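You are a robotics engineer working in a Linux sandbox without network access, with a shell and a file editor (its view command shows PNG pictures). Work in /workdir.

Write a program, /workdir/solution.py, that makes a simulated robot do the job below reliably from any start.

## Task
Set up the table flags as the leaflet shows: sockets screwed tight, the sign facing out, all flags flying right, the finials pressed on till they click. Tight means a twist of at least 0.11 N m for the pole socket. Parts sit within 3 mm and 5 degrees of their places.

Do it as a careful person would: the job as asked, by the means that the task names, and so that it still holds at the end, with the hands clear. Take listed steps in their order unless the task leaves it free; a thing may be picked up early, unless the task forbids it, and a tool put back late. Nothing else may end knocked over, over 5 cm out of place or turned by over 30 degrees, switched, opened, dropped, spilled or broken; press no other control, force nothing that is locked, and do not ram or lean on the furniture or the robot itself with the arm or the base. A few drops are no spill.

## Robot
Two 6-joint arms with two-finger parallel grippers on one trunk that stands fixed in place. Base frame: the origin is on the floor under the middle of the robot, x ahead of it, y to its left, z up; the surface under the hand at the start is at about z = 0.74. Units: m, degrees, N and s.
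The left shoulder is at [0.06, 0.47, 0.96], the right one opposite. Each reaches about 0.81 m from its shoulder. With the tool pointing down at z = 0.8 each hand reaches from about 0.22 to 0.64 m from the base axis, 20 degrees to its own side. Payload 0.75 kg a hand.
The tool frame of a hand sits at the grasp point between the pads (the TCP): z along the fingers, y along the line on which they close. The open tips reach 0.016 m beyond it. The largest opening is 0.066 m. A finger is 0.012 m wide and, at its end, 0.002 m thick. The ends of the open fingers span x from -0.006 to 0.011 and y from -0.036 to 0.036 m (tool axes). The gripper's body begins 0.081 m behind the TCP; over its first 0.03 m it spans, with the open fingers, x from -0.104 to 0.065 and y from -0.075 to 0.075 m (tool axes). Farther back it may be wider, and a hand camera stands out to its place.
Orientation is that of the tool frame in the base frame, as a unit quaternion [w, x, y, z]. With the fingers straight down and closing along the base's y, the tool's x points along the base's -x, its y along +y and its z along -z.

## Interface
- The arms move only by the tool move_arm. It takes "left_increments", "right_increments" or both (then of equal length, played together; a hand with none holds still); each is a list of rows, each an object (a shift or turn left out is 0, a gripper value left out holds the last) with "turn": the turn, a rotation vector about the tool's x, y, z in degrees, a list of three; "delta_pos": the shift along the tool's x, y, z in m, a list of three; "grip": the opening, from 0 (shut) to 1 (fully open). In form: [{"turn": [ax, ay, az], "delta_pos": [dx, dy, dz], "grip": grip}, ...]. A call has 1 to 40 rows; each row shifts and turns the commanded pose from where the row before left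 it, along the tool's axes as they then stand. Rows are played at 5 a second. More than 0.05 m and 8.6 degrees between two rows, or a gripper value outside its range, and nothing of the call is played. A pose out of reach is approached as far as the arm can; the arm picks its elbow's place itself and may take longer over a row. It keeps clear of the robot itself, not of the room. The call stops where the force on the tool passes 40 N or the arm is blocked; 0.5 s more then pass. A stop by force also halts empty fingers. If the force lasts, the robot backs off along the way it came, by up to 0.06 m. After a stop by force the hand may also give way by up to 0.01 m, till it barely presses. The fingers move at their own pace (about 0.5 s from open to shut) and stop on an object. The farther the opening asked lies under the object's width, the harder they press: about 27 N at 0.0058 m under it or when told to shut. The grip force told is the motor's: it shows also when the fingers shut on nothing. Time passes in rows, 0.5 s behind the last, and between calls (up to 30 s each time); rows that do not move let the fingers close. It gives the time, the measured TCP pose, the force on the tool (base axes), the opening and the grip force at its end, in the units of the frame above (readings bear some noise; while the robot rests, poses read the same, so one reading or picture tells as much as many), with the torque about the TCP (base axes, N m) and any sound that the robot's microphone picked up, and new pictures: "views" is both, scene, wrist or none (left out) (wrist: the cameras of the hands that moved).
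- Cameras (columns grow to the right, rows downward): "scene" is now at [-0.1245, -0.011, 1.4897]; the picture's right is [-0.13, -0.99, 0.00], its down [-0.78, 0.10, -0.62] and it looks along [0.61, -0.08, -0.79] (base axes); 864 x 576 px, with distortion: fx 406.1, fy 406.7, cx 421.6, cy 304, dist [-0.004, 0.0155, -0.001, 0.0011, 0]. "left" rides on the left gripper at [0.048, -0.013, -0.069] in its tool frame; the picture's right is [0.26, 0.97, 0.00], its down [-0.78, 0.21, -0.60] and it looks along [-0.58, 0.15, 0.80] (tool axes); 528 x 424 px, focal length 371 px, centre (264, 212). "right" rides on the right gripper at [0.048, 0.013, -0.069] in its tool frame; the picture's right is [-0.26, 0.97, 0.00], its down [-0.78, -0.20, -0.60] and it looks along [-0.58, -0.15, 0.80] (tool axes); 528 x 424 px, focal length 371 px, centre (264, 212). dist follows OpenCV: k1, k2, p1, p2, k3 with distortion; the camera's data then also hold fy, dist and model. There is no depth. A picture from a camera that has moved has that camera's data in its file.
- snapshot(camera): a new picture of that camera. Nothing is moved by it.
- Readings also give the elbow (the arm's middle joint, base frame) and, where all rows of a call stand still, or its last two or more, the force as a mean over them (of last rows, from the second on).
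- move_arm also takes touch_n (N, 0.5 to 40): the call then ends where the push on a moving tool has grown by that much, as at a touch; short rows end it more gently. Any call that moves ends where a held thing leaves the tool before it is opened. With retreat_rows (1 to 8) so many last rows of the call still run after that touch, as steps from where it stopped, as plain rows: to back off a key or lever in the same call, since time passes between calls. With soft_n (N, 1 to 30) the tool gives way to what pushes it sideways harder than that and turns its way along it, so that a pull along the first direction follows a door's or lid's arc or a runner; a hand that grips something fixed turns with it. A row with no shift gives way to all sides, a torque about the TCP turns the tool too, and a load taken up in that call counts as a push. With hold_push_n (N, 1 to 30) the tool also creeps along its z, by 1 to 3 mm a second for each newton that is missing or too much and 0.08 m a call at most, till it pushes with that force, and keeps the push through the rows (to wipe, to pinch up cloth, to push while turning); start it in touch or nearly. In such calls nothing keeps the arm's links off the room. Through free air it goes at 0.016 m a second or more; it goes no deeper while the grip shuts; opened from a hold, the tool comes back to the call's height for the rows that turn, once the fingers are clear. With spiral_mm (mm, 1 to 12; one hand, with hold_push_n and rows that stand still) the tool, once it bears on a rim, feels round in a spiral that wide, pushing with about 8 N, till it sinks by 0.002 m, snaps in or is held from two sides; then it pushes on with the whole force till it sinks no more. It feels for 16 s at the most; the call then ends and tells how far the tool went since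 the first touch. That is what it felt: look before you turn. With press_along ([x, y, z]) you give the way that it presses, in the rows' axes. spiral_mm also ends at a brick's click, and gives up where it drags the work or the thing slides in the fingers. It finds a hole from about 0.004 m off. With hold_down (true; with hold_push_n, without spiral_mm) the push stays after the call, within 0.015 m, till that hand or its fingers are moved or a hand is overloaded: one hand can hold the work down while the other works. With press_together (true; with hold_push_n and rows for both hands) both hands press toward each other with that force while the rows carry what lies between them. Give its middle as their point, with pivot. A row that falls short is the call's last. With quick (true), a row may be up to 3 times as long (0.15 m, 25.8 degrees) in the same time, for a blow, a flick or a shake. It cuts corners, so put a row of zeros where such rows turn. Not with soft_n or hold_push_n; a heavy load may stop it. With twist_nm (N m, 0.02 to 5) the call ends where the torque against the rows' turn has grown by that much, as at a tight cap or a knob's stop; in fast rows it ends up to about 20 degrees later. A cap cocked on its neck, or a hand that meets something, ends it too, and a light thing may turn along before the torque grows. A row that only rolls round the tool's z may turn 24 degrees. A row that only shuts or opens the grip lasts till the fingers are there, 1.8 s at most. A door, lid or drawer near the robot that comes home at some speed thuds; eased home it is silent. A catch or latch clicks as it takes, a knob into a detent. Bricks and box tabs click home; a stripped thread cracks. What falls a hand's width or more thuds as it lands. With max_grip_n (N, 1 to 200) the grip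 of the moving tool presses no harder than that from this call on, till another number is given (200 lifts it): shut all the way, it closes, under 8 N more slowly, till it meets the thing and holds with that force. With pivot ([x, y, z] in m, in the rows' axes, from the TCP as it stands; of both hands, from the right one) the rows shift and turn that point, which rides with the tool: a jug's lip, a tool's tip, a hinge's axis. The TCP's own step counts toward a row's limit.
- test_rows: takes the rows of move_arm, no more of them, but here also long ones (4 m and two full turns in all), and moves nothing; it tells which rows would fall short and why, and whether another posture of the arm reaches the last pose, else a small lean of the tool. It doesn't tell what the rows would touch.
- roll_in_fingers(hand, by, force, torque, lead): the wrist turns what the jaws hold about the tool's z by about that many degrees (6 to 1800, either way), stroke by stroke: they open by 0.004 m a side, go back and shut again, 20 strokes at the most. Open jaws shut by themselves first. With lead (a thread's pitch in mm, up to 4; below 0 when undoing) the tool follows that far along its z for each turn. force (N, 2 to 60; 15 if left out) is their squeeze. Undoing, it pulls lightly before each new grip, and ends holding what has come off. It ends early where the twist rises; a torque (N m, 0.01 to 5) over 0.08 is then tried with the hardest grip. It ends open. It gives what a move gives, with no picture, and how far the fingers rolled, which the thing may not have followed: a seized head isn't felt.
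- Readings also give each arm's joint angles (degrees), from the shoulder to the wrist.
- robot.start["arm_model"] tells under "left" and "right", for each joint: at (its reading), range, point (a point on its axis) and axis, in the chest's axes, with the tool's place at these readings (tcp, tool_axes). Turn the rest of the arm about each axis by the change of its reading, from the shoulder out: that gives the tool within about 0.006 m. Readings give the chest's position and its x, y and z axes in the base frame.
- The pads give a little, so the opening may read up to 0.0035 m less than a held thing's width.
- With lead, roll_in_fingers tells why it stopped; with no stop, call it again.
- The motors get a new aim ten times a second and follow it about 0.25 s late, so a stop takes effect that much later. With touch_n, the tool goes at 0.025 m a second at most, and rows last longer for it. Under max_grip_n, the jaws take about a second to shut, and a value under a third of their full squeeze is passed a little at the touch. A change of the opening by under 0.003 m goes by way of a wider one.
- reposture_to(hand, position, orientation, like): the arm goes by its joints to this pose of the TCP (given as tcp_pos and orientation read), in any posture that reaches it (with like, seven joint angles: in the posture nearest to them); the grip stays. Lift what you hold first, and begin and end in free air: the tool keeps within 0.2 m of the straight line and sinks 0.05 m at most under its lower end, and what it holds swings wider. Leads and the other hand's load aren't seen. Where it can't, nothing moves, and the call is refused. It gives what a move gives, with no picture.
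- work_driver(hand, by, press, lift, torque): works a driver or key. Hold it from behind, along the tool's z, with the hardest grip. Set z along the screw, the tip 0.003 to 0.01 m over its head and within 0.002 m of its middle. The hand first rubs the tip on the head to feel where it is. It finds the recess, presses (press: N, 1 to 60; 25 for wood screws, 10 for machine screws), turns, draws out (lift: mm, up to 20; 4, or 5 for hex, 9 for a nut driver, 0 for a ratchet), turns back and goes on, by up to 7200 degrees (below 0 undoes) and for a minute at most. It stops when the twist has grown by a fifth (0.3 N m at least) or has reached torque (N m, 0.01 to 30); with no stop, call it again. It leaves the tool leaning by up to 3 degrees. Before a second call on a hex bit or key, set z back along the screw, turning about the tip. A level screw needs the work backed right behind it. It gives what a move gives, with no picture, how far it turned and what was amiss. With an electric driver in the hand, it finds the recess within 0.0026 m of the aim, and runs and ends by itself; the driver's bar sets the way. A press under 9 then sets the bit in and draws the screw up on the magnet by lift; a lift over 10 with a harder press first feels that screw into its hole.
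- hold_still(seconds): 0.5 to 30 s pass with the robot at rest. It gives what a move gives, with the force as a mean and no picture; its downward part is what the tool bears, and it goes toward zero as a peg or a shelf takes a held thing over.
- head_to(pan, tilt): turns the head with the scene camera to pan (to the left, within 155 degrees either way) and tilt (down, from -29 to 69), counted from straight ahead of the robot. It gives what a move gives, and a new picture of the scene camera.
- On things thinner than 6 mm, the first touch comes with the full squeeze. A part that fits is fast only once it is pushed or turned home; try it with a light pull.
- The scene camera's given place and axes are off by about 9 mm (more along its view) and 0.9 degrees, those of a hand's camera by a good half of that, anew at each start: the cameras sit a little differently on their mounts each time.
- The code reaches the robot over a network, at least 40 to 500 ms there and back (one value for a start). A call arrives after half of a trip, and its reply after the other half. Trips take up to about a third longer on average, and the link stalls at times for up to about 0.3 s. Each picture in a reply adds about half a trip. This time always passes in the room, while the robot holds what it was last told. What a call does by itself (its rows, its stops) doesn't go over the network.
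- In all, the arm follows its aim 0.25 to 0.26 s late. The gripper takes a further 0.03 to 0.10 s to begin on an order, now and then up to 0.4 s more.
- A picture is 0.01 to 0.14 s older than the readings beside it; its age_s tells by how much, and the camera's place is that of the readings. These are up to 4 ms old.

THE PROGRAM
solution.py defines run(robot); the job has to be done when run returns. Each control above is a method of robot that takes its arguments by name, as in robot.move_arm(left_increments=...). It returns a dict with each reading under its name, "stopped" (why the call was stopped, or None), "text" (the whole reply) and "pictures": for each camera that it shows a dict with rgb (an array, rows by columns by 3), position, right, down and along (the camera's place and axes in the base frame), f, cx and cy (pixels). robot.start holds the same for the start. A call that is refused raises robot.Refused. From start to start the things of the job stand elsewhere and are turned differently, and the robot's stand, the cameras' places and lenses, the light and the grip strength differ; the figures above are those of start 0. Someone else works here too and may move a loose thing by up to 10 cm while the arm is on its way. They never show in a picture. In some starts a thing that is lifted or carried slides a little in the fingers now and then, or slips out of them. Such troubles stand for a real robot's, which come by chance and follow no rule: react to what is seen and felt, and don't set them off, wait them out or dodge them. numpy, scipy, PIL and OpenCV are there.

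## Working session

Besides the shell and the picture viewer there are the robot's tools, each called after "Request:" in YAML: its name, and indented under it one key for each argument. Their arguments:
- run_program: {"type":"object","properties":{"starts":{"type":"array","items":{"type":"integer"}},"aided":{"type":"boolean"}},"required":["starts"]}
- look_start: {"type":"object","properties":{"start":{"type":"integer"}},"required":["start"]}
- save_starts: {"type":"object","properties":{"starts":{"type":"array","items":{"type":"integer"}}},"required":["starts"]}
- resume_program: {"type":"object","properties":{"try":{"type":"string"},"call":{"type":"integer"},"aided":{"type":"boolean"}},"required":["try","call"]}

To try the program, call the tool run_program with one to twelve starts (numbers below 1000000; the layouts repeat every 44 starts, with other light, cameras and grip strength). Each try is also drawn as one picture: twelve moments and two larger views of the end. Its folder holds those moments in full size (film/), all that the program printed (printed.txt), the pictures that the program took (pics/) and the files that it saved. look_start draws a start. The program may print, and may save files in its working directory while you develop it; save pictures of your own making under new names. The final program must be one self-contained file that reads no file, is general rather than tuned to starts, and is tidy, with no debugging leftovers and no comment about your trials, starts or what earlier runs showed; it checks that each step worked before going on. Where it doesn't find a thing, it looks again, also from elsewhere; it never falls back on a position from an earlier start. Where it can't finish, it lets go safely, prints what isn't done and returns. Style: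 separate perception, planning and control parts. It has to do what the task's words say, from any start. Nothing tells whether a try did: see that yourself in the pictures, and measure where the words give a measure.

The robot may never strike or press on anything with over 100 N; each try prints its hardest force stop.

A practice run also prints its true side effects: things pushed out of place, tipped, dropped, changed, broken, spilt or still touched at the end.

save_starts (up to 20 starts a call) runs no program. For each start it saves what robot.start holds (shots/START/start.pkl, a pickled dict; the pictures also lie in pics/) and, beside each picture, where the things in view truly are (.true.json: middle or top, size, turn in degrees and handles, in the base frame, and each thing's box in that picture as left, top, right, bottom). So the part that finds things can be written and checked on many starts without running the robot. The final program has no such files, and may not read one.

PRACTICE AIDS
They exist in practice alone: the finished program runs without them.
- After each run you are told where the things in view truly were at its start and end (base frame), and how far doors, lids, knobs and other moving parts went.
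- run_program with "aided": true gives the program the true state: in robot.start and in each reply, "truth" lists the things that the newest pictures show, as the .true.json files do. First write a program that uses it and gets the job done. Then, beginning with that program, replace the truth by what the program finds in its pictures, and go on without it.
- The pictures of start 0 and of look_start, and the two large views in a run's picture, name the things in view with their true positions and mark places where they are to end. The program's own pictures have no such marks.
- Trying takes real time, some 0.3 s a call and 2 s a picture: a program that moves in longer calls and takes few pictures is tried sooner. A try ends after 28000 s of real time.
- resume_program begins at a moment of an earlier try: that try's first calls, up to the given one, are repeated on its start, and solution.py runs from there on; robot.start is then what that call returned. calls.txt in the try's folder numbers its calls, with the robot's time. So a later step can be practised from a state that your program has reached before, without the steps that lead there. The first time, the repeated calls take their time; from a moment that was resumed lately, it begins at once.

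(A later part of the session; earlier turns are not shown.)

View /workdir/v/a.jpg

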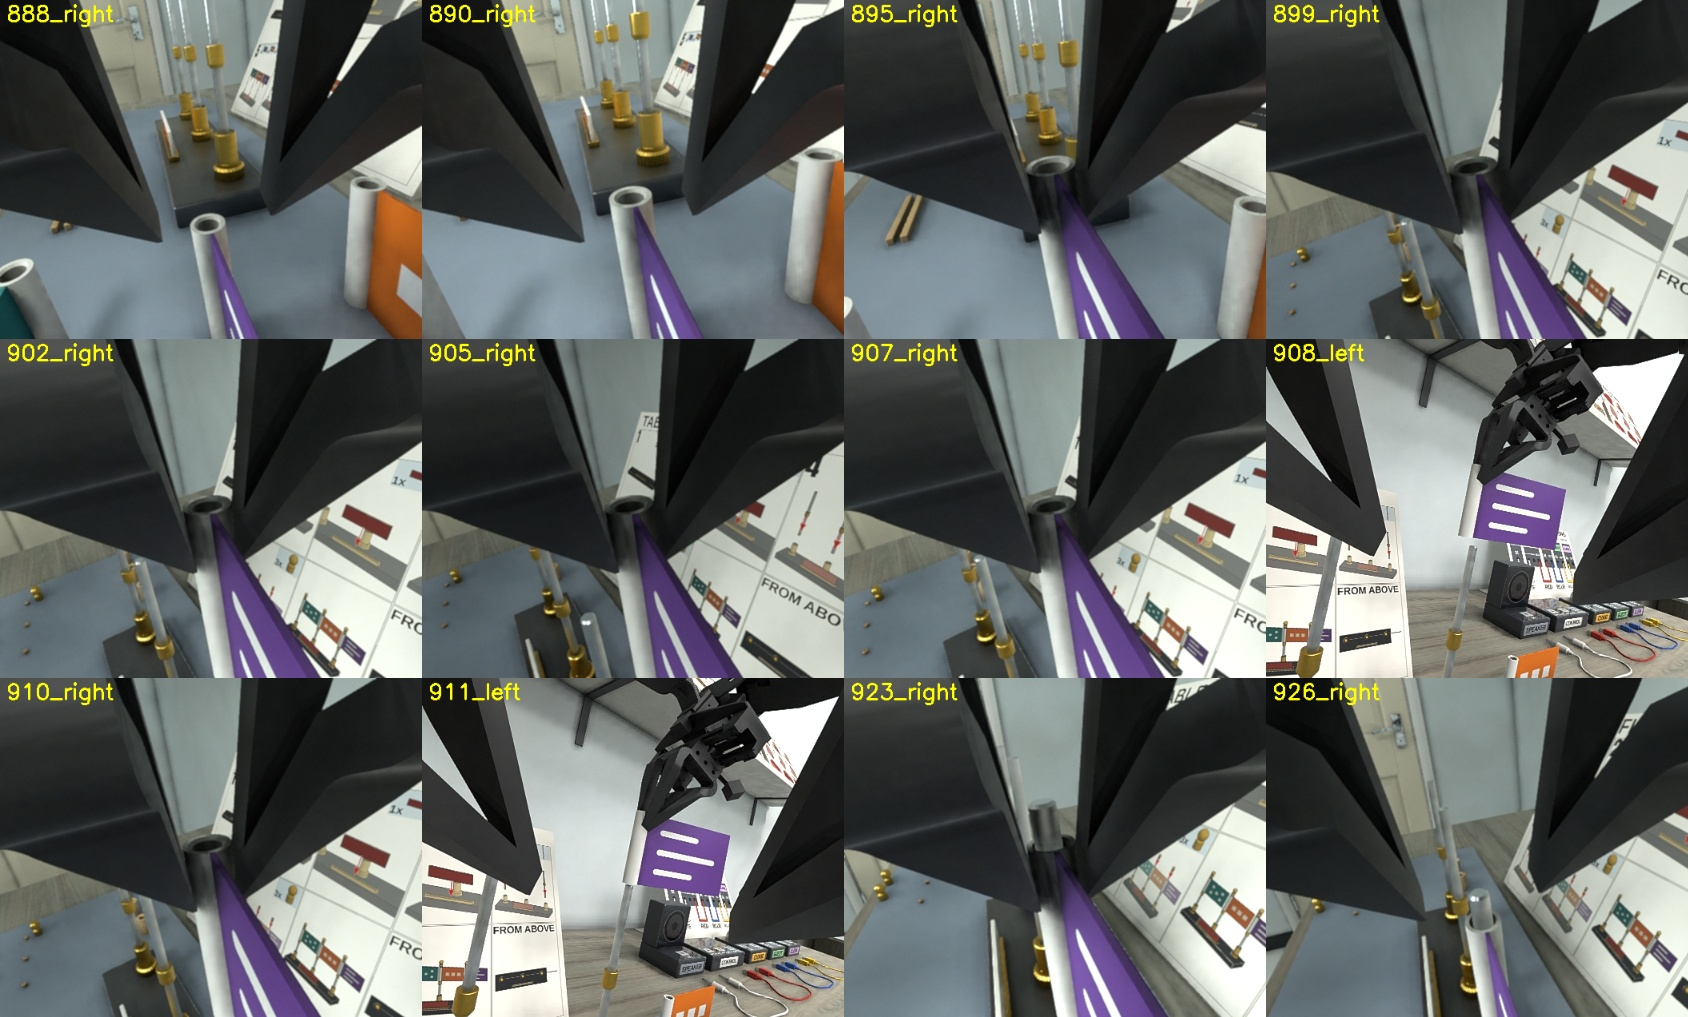

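View /workdir/v/b.jpg

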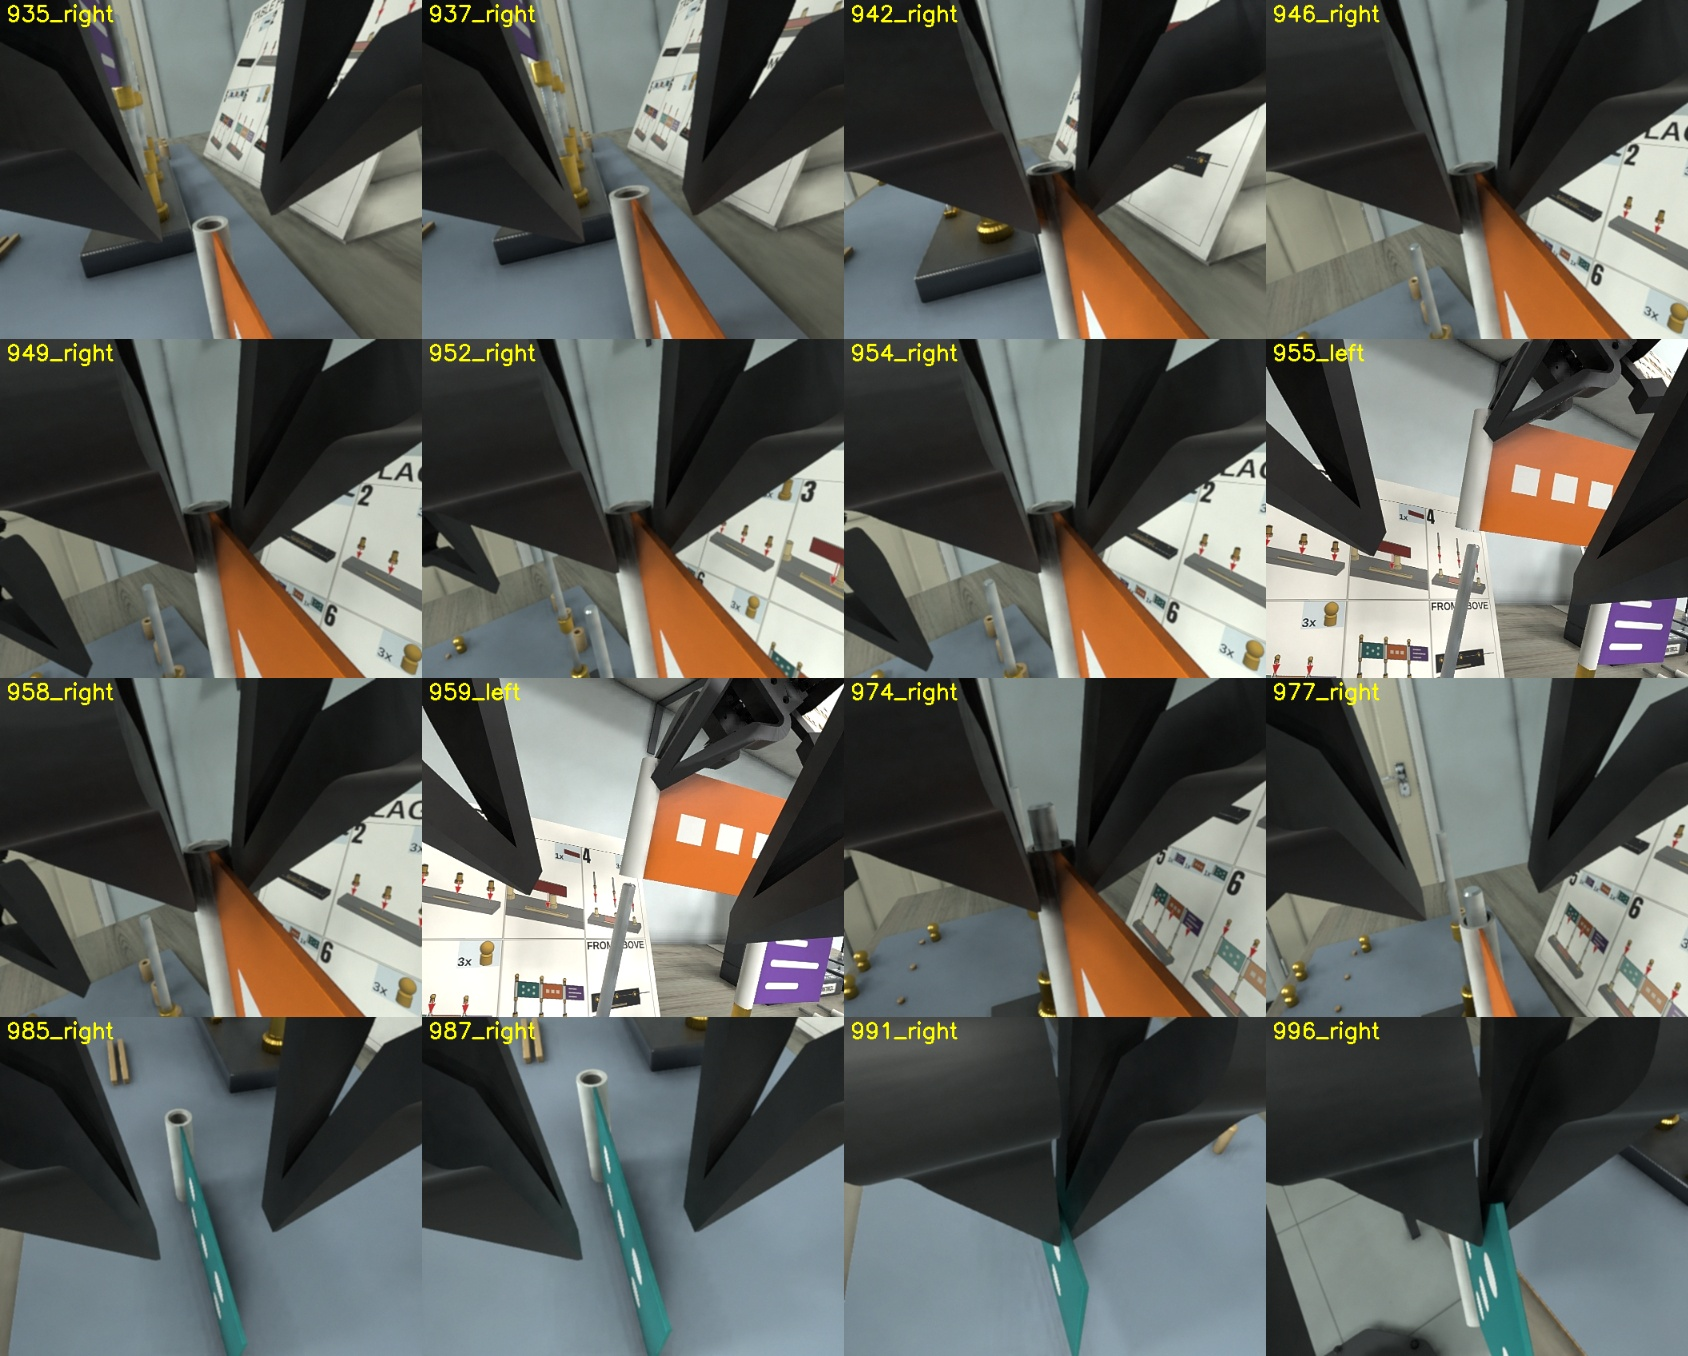

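```bash
cd /workdir; ls; cmp solution.py solution_046.txt && echo same; wc -l solution.py dev/*.py; ls -d runs/046* tries/046* 046* 2>/dev/null | head -20
```

```text
__pycache__
arcs.py
base.py
build.sh
creep.py
desync.py
dev
dev_028
dev_031
dev_032
dev_035
dev_036
dev_046
drag.py
eng.py
ev.py
f472.py
fing.py
fing2.py
fing3.py
full.py
geo1.py
geo2.py
geo3.py
kin.py
last.sh
lib.py
m472.py
mfit.py
mnew.out
mnew.py
mont.py
mstab.py
mtold.py
off.py
ov.py
pics
rec.py
runs
s1.txt
s2.txt
seq.py
seq2.py
shots
shv.out
shv.py
solution.py
solution_036.txt
solution_046.txt
st.py
start0
sub.py
summ.sh
sweep.py
t.out
t.py
t1.txt
t2.py
t2.txt
t_fl.py
t_side.py
t_tri.py
tight.py
tools_list.py
v
yaws.py
same
  2327 solution.py
    63 dev/devtools.py
   106 dev/p0_geometry.py
   142 dev/p1_kit.py
   302 dev/p2_perception.py
   162 dev/p2z_survey.py
   252 dev/p3_planning.py
   306 dev/p3z_grasps.py
   315 dev/p4_control.py
   488 dev/p5_skills.py
   271 dev/p6_job.py
    69 dev/x1.py
    15 dev/x10.py
    15 dev/x11.py
    23 dev/x12.py
    22 dev/x13.py
    23 dev/x14.py
    27 dev/x15.py
     5 dev/x16.py
    26 dev/x2.py
    17 dev/x3.py
    51 dev/x4.py
    25 dev/x5.py
    16 dev/x6.py
    22 dev/x7.py
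    16 dev/x8.py
    29 dev/x9.py
     5 dev/xall.py
    98 dev/xbase.py
  5238 total
runs/046_start438251
runs/046_start462095
runs/046_start539038
runs/046_start547822
runs/046_start575362
runs/046_start609475
runs/046_start634478
runs/046_start718916
runs/046_start742825
runs/046_start792172
runs/046_start852593
runs/046_start872632
```

```bash
cd /workdir; cat dev/p4_control.py
```

```text
# ======================================================================================
# Control
# ======================================================================================

# ---- moving an arm ----

TRIM_RATE = np.array([0.3, 0.3, 0.3, 0.2, 0.2, 0.2])
# The rows' small errors add up, so the commanded pose is only well known for so many of them.
ROWS_TRUSTED = 40


class Setback(Exception):
    """A step did not work out; the job may try it again."""


class Lost(Setback):
    """A part is not where it was thought to be, and has to be found anew."""


class Servo:
    """Moves one soft arm by joint angles, allowing for the weight and friction that hold each joint back."""

    def __init__(self, robot, side):
        self.robot, self.side, self.linkage = robot, side, Linkage(side)
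        self.read(robot.start)
        self.command, self.command_known, self.rows_played = self.q, False, 0
        self.drift, self.trim = np.zeros(6), np.zeros((2, 6))
        self.heard_snap = False

    def read(self, reply):
        self.reply = reply
        w, x, y, z = reply[self.side + '_orientation']
        self.told = pose(reply[self.side + '_tcp_pos'], Rotation.from_quat([x, y, z, w]).as_matrix())
        angles = np.delete(reply[self.side + '_joint angles'], 2) * DEG
        miss = self.told[:3, 3] - self.linkage.tool(angles)[:3, 3]
        self.q = angles + np.linalg.lstsq(self.linkage.jacobian(angles)[:3], miss, rcond=0.05)[0]
        self.opening = reply[self.side + '_opening']
        self.force = np.array(reply[self.side + '_ft_force'])

    def lead(self, q, way):
        """How far each joint's aim must lie from its reading for it to turn this way, or to rest."""
        levers = self.linkage.levers(q)
        slack = JOINT_SLACK + JOINT_LOADED_SLACK * np.abs(levers)
        return -JOINT_SAG * levers + way * slack + np.select([way < 0, way > 0], self.trim, self.trim.mean(0))

    def rows_to(self, aims):
        """The rows that take the command through these joint aims."""
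        rows, last = [], self.linkage.tool(self.command)
        for aim in map(self.linkage.tool, aims):
            shift, swing = gap(last, aim)
            for now in between(last, aim, int(max(shift / 0.048, swing / (8.4 * DEG))) + 1):
                step = to_twist(inverse(last) @ now)
                rows.append({'delta_pos': step[:3].tolist(), 'turn': (step[3:] / DEG).tolist()})
                last = now
        return rows

    def take_in(self, reply):
        before = self.q
        self.read(reply)
        self.drift = np.clip(self.drift + (self.q - before) / (0.4 * DEG), -1, 1)
        self.heard_snap |= bool(re.search(r'heard:.*(snap|click)', reply['text']))
        if re.search('now the measured one|out of reach', reply['text']):
            self.command, self.command_known = self.q, False

    def play(self, aims=(), opening=None, **options):
        """Sets the opening, if one is given, then goes through the aims. False if a twist limit ended it."""
        rows = [] if opening is None else [{'grip': float(np.clip(opening / FULL_OPENING, 0, 1))}]
        rows = rows + self.rows_to(aims) or [{}]
        self.command = aims[-1] if len(aims) else self.command
        self.rows_played += len(rows)
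        for first in range(0, len(rows), 40):
            try:
                reply = self.robot.move_arm(**{self.side + '_increments': rows[first:first + 40]}, **options)
            except self.robot.Refused as refusal:
                self.command, self.command_known = self.q, False
                raise Setback(f'the {self.side} arm refused a move: {refusal}') from refusal
            self.take_in(reply)
            stopped = self.reply['stopped']
            if stopped and 'torque grew' in self.reply['text']:
                return False
            if stopped or 'out of reach' in self.reply['text']:
                raise Setback(f'the {self.side} arm was stopped: {stopped or "out of reach"}')
        return True

    def anchor(self):
        """Rows count from the commanded pose, which is not told; this sets it outright."""
        aim = self.command if self.command_known else self.q + self.lead(self.q, np.zeros(6))
        tool = self.linkage.tool(aim)
        with suppress(self.robot.Refused):
            self.take_in(self.robot.reposture_to(
                hand=self.side, position=tool[:3, 3].tolist(), like=np.insert(aim / DEG, 2, 0).tolist(),
                orientation=np.roll(Rotation.from_matrix(tool[:3, :3]).as_quat(), 1).tolist()))
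            self.command, self.command_known, self.rows_played = aim, True, 0

    def follow(self, path, bend=0.0, free=True, exact=False, **options):
        """Goes through joint readings. bend is what a push takes; in free air the friction is learned.

        The motors ignore the last millimetre of a move; an exact one ends in a small roll that wakes them.
        """
        if not self.command_known:
            self.anchor()
        aims, last, way = [], self.q, np.zeros(6)
        for q in path:
            way = np.where(np.abs(q - last) > 0.01 * DEG, np.sign(q - last), way)
            aims.append(q + self.lead(q, way) + bend)
            last = q
        if exact:
            aims.insert(-1, aims[-1] + np.array([0, 0, 0, 0, 0, -1.2 * DEG * (way[5] or 1)]))
        if not self.play(aims, **options):
            return False
        if free:
            short = np.clip(last - self.q, -0.4 * DEG, 0.4 * DEG) * (way != 0) * TRIM_RATE
            self.trim = np.clip(0.98 * self.trim + short * np.where([way < 0, way > 0], 1.0, 0.5), -DEG, DEG)
        return True


class Hand(Servo):
    """One arm with its gripper and camera. It takes and gives true poses."""

    def __init__(self, robot, side, base, parts):
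        super().__init__(robot, side)
        self.calibration, self.parts = Calibration(self.linkage, base), parts
        self.mount = inverse(self.told) @ View(robot.start['pictures'][side]).told
        self.other, self.load, self.in_hand, self.load_width, self.whim = None, None, None, 0.0, 0.0
        self.board = np.eye(4)

    @property
    def home(self):
        sign = self.linkage.sign
        return self.calibration.base @ pose([0.30, -0.40 * sign, 1.08], grip_axes(0.3 * sign, 0))

    @property
    def tool(self):
        return self.calibration.true_tool(self.q, self.drift)

    @property
    def held(self):
        return self.tool @ self.in_hand

    def take_in(self, reply):
        super().take_in(reply)
        if self.load and ('left the tool' in (reply['stopped'] or '') or self.opening < 0.6 * self.load_width - 0.0006):
            part, self.load, self.command, self.command_known = self.load, None, self.q, False
            raise Lost(f'the {part.kind} slipped out of the {self.side} hand')
        if self.load:
            self.load.pose = self.held

    def spheres(self, tool=None):
        """The room that this arm takes, now or with the tool at a pose; the robot wants a margin round its links."""
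        q = self.q if tool is None else self.calibration.joints(tool)
        spheres = Space(self.calibration, hand_beads(self.opening), None).spheres(q)
        spheres[spheres[:, 3] > 0.03, 3] += 0.018
        return spheres

    def space(self, opening=None, ignore=(), loaded=False, also=()):
        """The free space for this hand, bare or with its load."""
        moving = hand_beads(self.opening if opening is None else opening)
        if loaded and self.load:
            moving = np.r_[moving, carry_beads(self.in_hand, BEADS[self.load.kind])]
        obstacles = [part.beads() for part in self.parts if part is not self.load and part not in ignore]
        if self.other not in ignore:
            obstacles.append(self.other.spheres())
        return Space(self.calibration, moving, np.concatenate([FIXED_BEADS, *obstacles, *also]), self.whim)

    # ---- moving ----

    def postures(self, tools):
        """Joint readings for a run of tool poses."""
        path, drift, last = [], self.drift, self.q
        for tool in tools:
            q = self.calibration.joints(tool, drift)
            if q is None or np.abs(q - last).max() > 40 * DEG:
                raise Setback(f'the {self.side} arm cannot follow a straight way')
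            drift = np.clip(drift + (q - last) / (0.4 * DEG), -1, 1)
            path.append(q)
            last = q
        return path

    def slide(self, goal, step=0.012, **options):
        """Moves the tool on a straight line."""
        shift, swing = gap(self.tool, goal)
        count = int(max(shift / step, swing / (6 * DEG))) + 1
        return self.follow(self.postures(between(self.tool, goal, count)), **options)

    def nudge(self, goal, point, push=0.0, exact=True, **options):
        """One small move that puts a point of the tool over its place, and may push it down.

        The big joints stick and land coarsely, so small errors are left to the wrist.
        """
        tool, effect = self.tool, self.linkage.jacobian(self.q, point)
        error = np.r_[carry(goal, point) - carry(tool, point), to_twist(goal @ inverse(tool))[3:]]
        care = 1 / np.array([0.25 * MM, 0.25 * MM, 1.5 * MM, 0.7 * DEG, 0.7 * DEG, 0.7 * DEG])
        used = np.ones(6, bool)
        for _ in range(2):
            rows = effect * used * care[:, None]
            step = np.linalg.solve(rows.T @ rows + np.eye(6) / (4 * DEG) ** 2, rows.T @ (error * care))
            used = np.abs(step) >= np.array([0.15, 0.18, 0.22, 0, 0, 0]) * DEG
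        count = int(np.linalg.norm(error[:3]) / 0.004) + 1
        path = list(np.linspace(self.q, self.q + step, count + 1)[1:])
        return self.follow(path, bend=-push * effect[2] / JOINT_STIFFNESS, exact=exact, **options)

    def settle(self, goal, point=PAD, tolerance=0.001, angle=1.5 * DEG, rounds=4):
        """Corrects the tool's pose till a point that rides with it is over its place."""
        if self.rows_played > ROWS_TRUSTED:
            self.anchor()
        for _ in range(rounds):
            miss = carry(goal, point) - carry(self.tool, point)
            if np.hypot(*miss[:2]) < tolerance and abs(miss[2]) < 0.002 and gap(self.tool, goal)[1] < angle:
                return
            self.nudge(goal, point)

    def travel(self, goal, opening=None):
        """Goes round whatever is in the way to a pose in free air."""
        space = self.space(max(self.opening, opening or 0), loaded=True)
        target = space.posture(goal)
        way = None if target is None else space.route(self.q, target) or space.route(self.q, target, margin=0.006)
        if way is None:
            raise Setback(f'the {self.side} hand has no free way')
        for q in way:
            self.follow(space.steps(self.q, q, 0.03, 7.5 * DEG), opening=opening)
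            opening = None
        self.anchor()

    def go_home(self):
        if gap(self.tool, self.home)[0] > 0.03:
            self.travel(self.home)

    def grip(self, opening, force=200):
        self.play(opening=opening, max_grip_n=force)

    # ---- looking ----

    def finger_solids(self):
        return fingers(self.opening) + fingers(self.opening, KNUCKLE)

    def bare_picture(self):
        self.play(views='wrist')
        return View(self.reply['pictures'][self.side])

    def picture(self):
        """A picture from the hand at rest, with the fingers of both hands as its covers."""
        view = self.bare_picture()
        view.pose = self.tool @ self.mount
        view.covers = ([solid.at(inverse(self.mount)) for solid in self.finger_solids()]
                       + [solid.at(inverse(view.pose) @ self.other.tool) for solid in self.other.finger_solids()])
        return view

    def find_mount(self):
        """Measures the camera's place on the hand from the fingers in its pictures."""
        shots = []
        for opening in (0.046, FULL_OPENING):
            self.grip(opening)
            shots.insert(0, (self.bare_picture(), self.opening))
        fit = fit_mount(shots, self.mount)
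        if fit.support > 0.45:
            self.mount = fit.pose
        return fit

    def landmarks(self, with_board):
        groups = [PLINTH, SLOT_RIM] + [part.solids() for part in self.parts if part.fitted and part.kind == 'socket']
        groups += [[STUD[0].at(pose(stud))] for stud in STUDS
                   if not any(np.linalg.norm(part.foot - stud) < 0.03 for part in self.parts)]
        return groups + [[solid.at(self.board)] for solid in BOARD + WOODWORK if with_board]

    def find_load(self, view):
        """How the load sits in the fingers; where it fits badly, it may have slid or swung in them.

        A flat thing is seen edge on, which tells no more than the pads do.
        """
        kind = self.load.kind
        guess = centred(kind, self.in_hand)
        sight, pads = sight_of(view, kind, guess, inverse(self.mount)), inverse(guess) @ pose(PAD)
        if held_flat(kind, guess):
            doubt = seen_from(pads, spread(np.array([4, 0.3, 4]), np.array([0.4, 4, 0.4])))
            return replace(fit_pose([sight], guess, doubt), pose=guess, covariance=doubt)
        fit = fit_pose([sight], guess, seen_from(pads, spread(np.array([2, 0.8, 2]), np.array([1.5, 3, 1.5]))))
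        if fit.support < 0.6:
            wide = seen_from(pads, spread(np.array([5, 0.8, 5]), np.array([2, 9, 2])))
            fit = max(fit, fit_pose([sight], guess, wide, tries=6), key=lambda fit: fit.score)
        return fit

    def find_plinth(self, view, tool, afresh):
        """Fits the board's frame as seen from the tool. Afresh, the long edges may match far along themselves."""
        raised = [part for part in self.parts if part.foot[2] > PLINTH_Z - 0.005 and part is not self.load]
        screens = [solid for part in raised if not (part.fitted and part.kind == 'socket') for solid in part.solids()]
        sights = [Sight(view.behind(screens), self.landmarks(with_board=afresh), inverse(self.mount))]
        slides = [(0, y, 0) for y in np.arange(-0.06, 0.061, 0.004) if afresh]
        return fit_pose(sights, inverse(tool), seen_from(tool, view.doubt), slides=slides)

    def look(self, afresh=False):
        """Takes a picture, and measures in it how the load sits and where the hand is by the plinth."""
        view = self.picture()
        if self.load:
            view.load_fit = self.find_load(view)
            if view.load_fit.good:
                self.in_hand = view.load_fit.pose
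            view.covers += [solid.at(inverse(self.mount) @ self.in_hand) for solid in SHAPES[self.load.kind]]
        tool, view.doubt = self.calibration.predict(self.q, self.drift)
        view.fit = self.find_plinth(view, tool, afresh)
        if view.fit.support > 0.45 and view.fit.points > 40:
            before, view.doubt = view.doubt, seen_from(inverse(tool), view.fit.covariance)
            self.calibration.correct(to_twist(inverse(tool) @ inverse(view.fit.pose)), before, view.doubt)
        view.pose = self.tool @ self.mount
        if self.load:
            self.load.pose = self.held
        return view

    def find(self, view, kind, guess, doubt):
        """Fits a part near a guessed pose in one of this hand's pictures."""
        doubt = doubt + seen_from(inverse(guess) @ self.tool, view.doubt)
        view = view.behind([solid for part in self.parts for solid in part.solids()
                            if part.fitted and np.linalg.norm((part.foot - guess[:3, 3])[:2]) > 0.03])
        return fit_pose([sight_of(view, kind, guess, inverse(view.pose))], guess, doubt)
```

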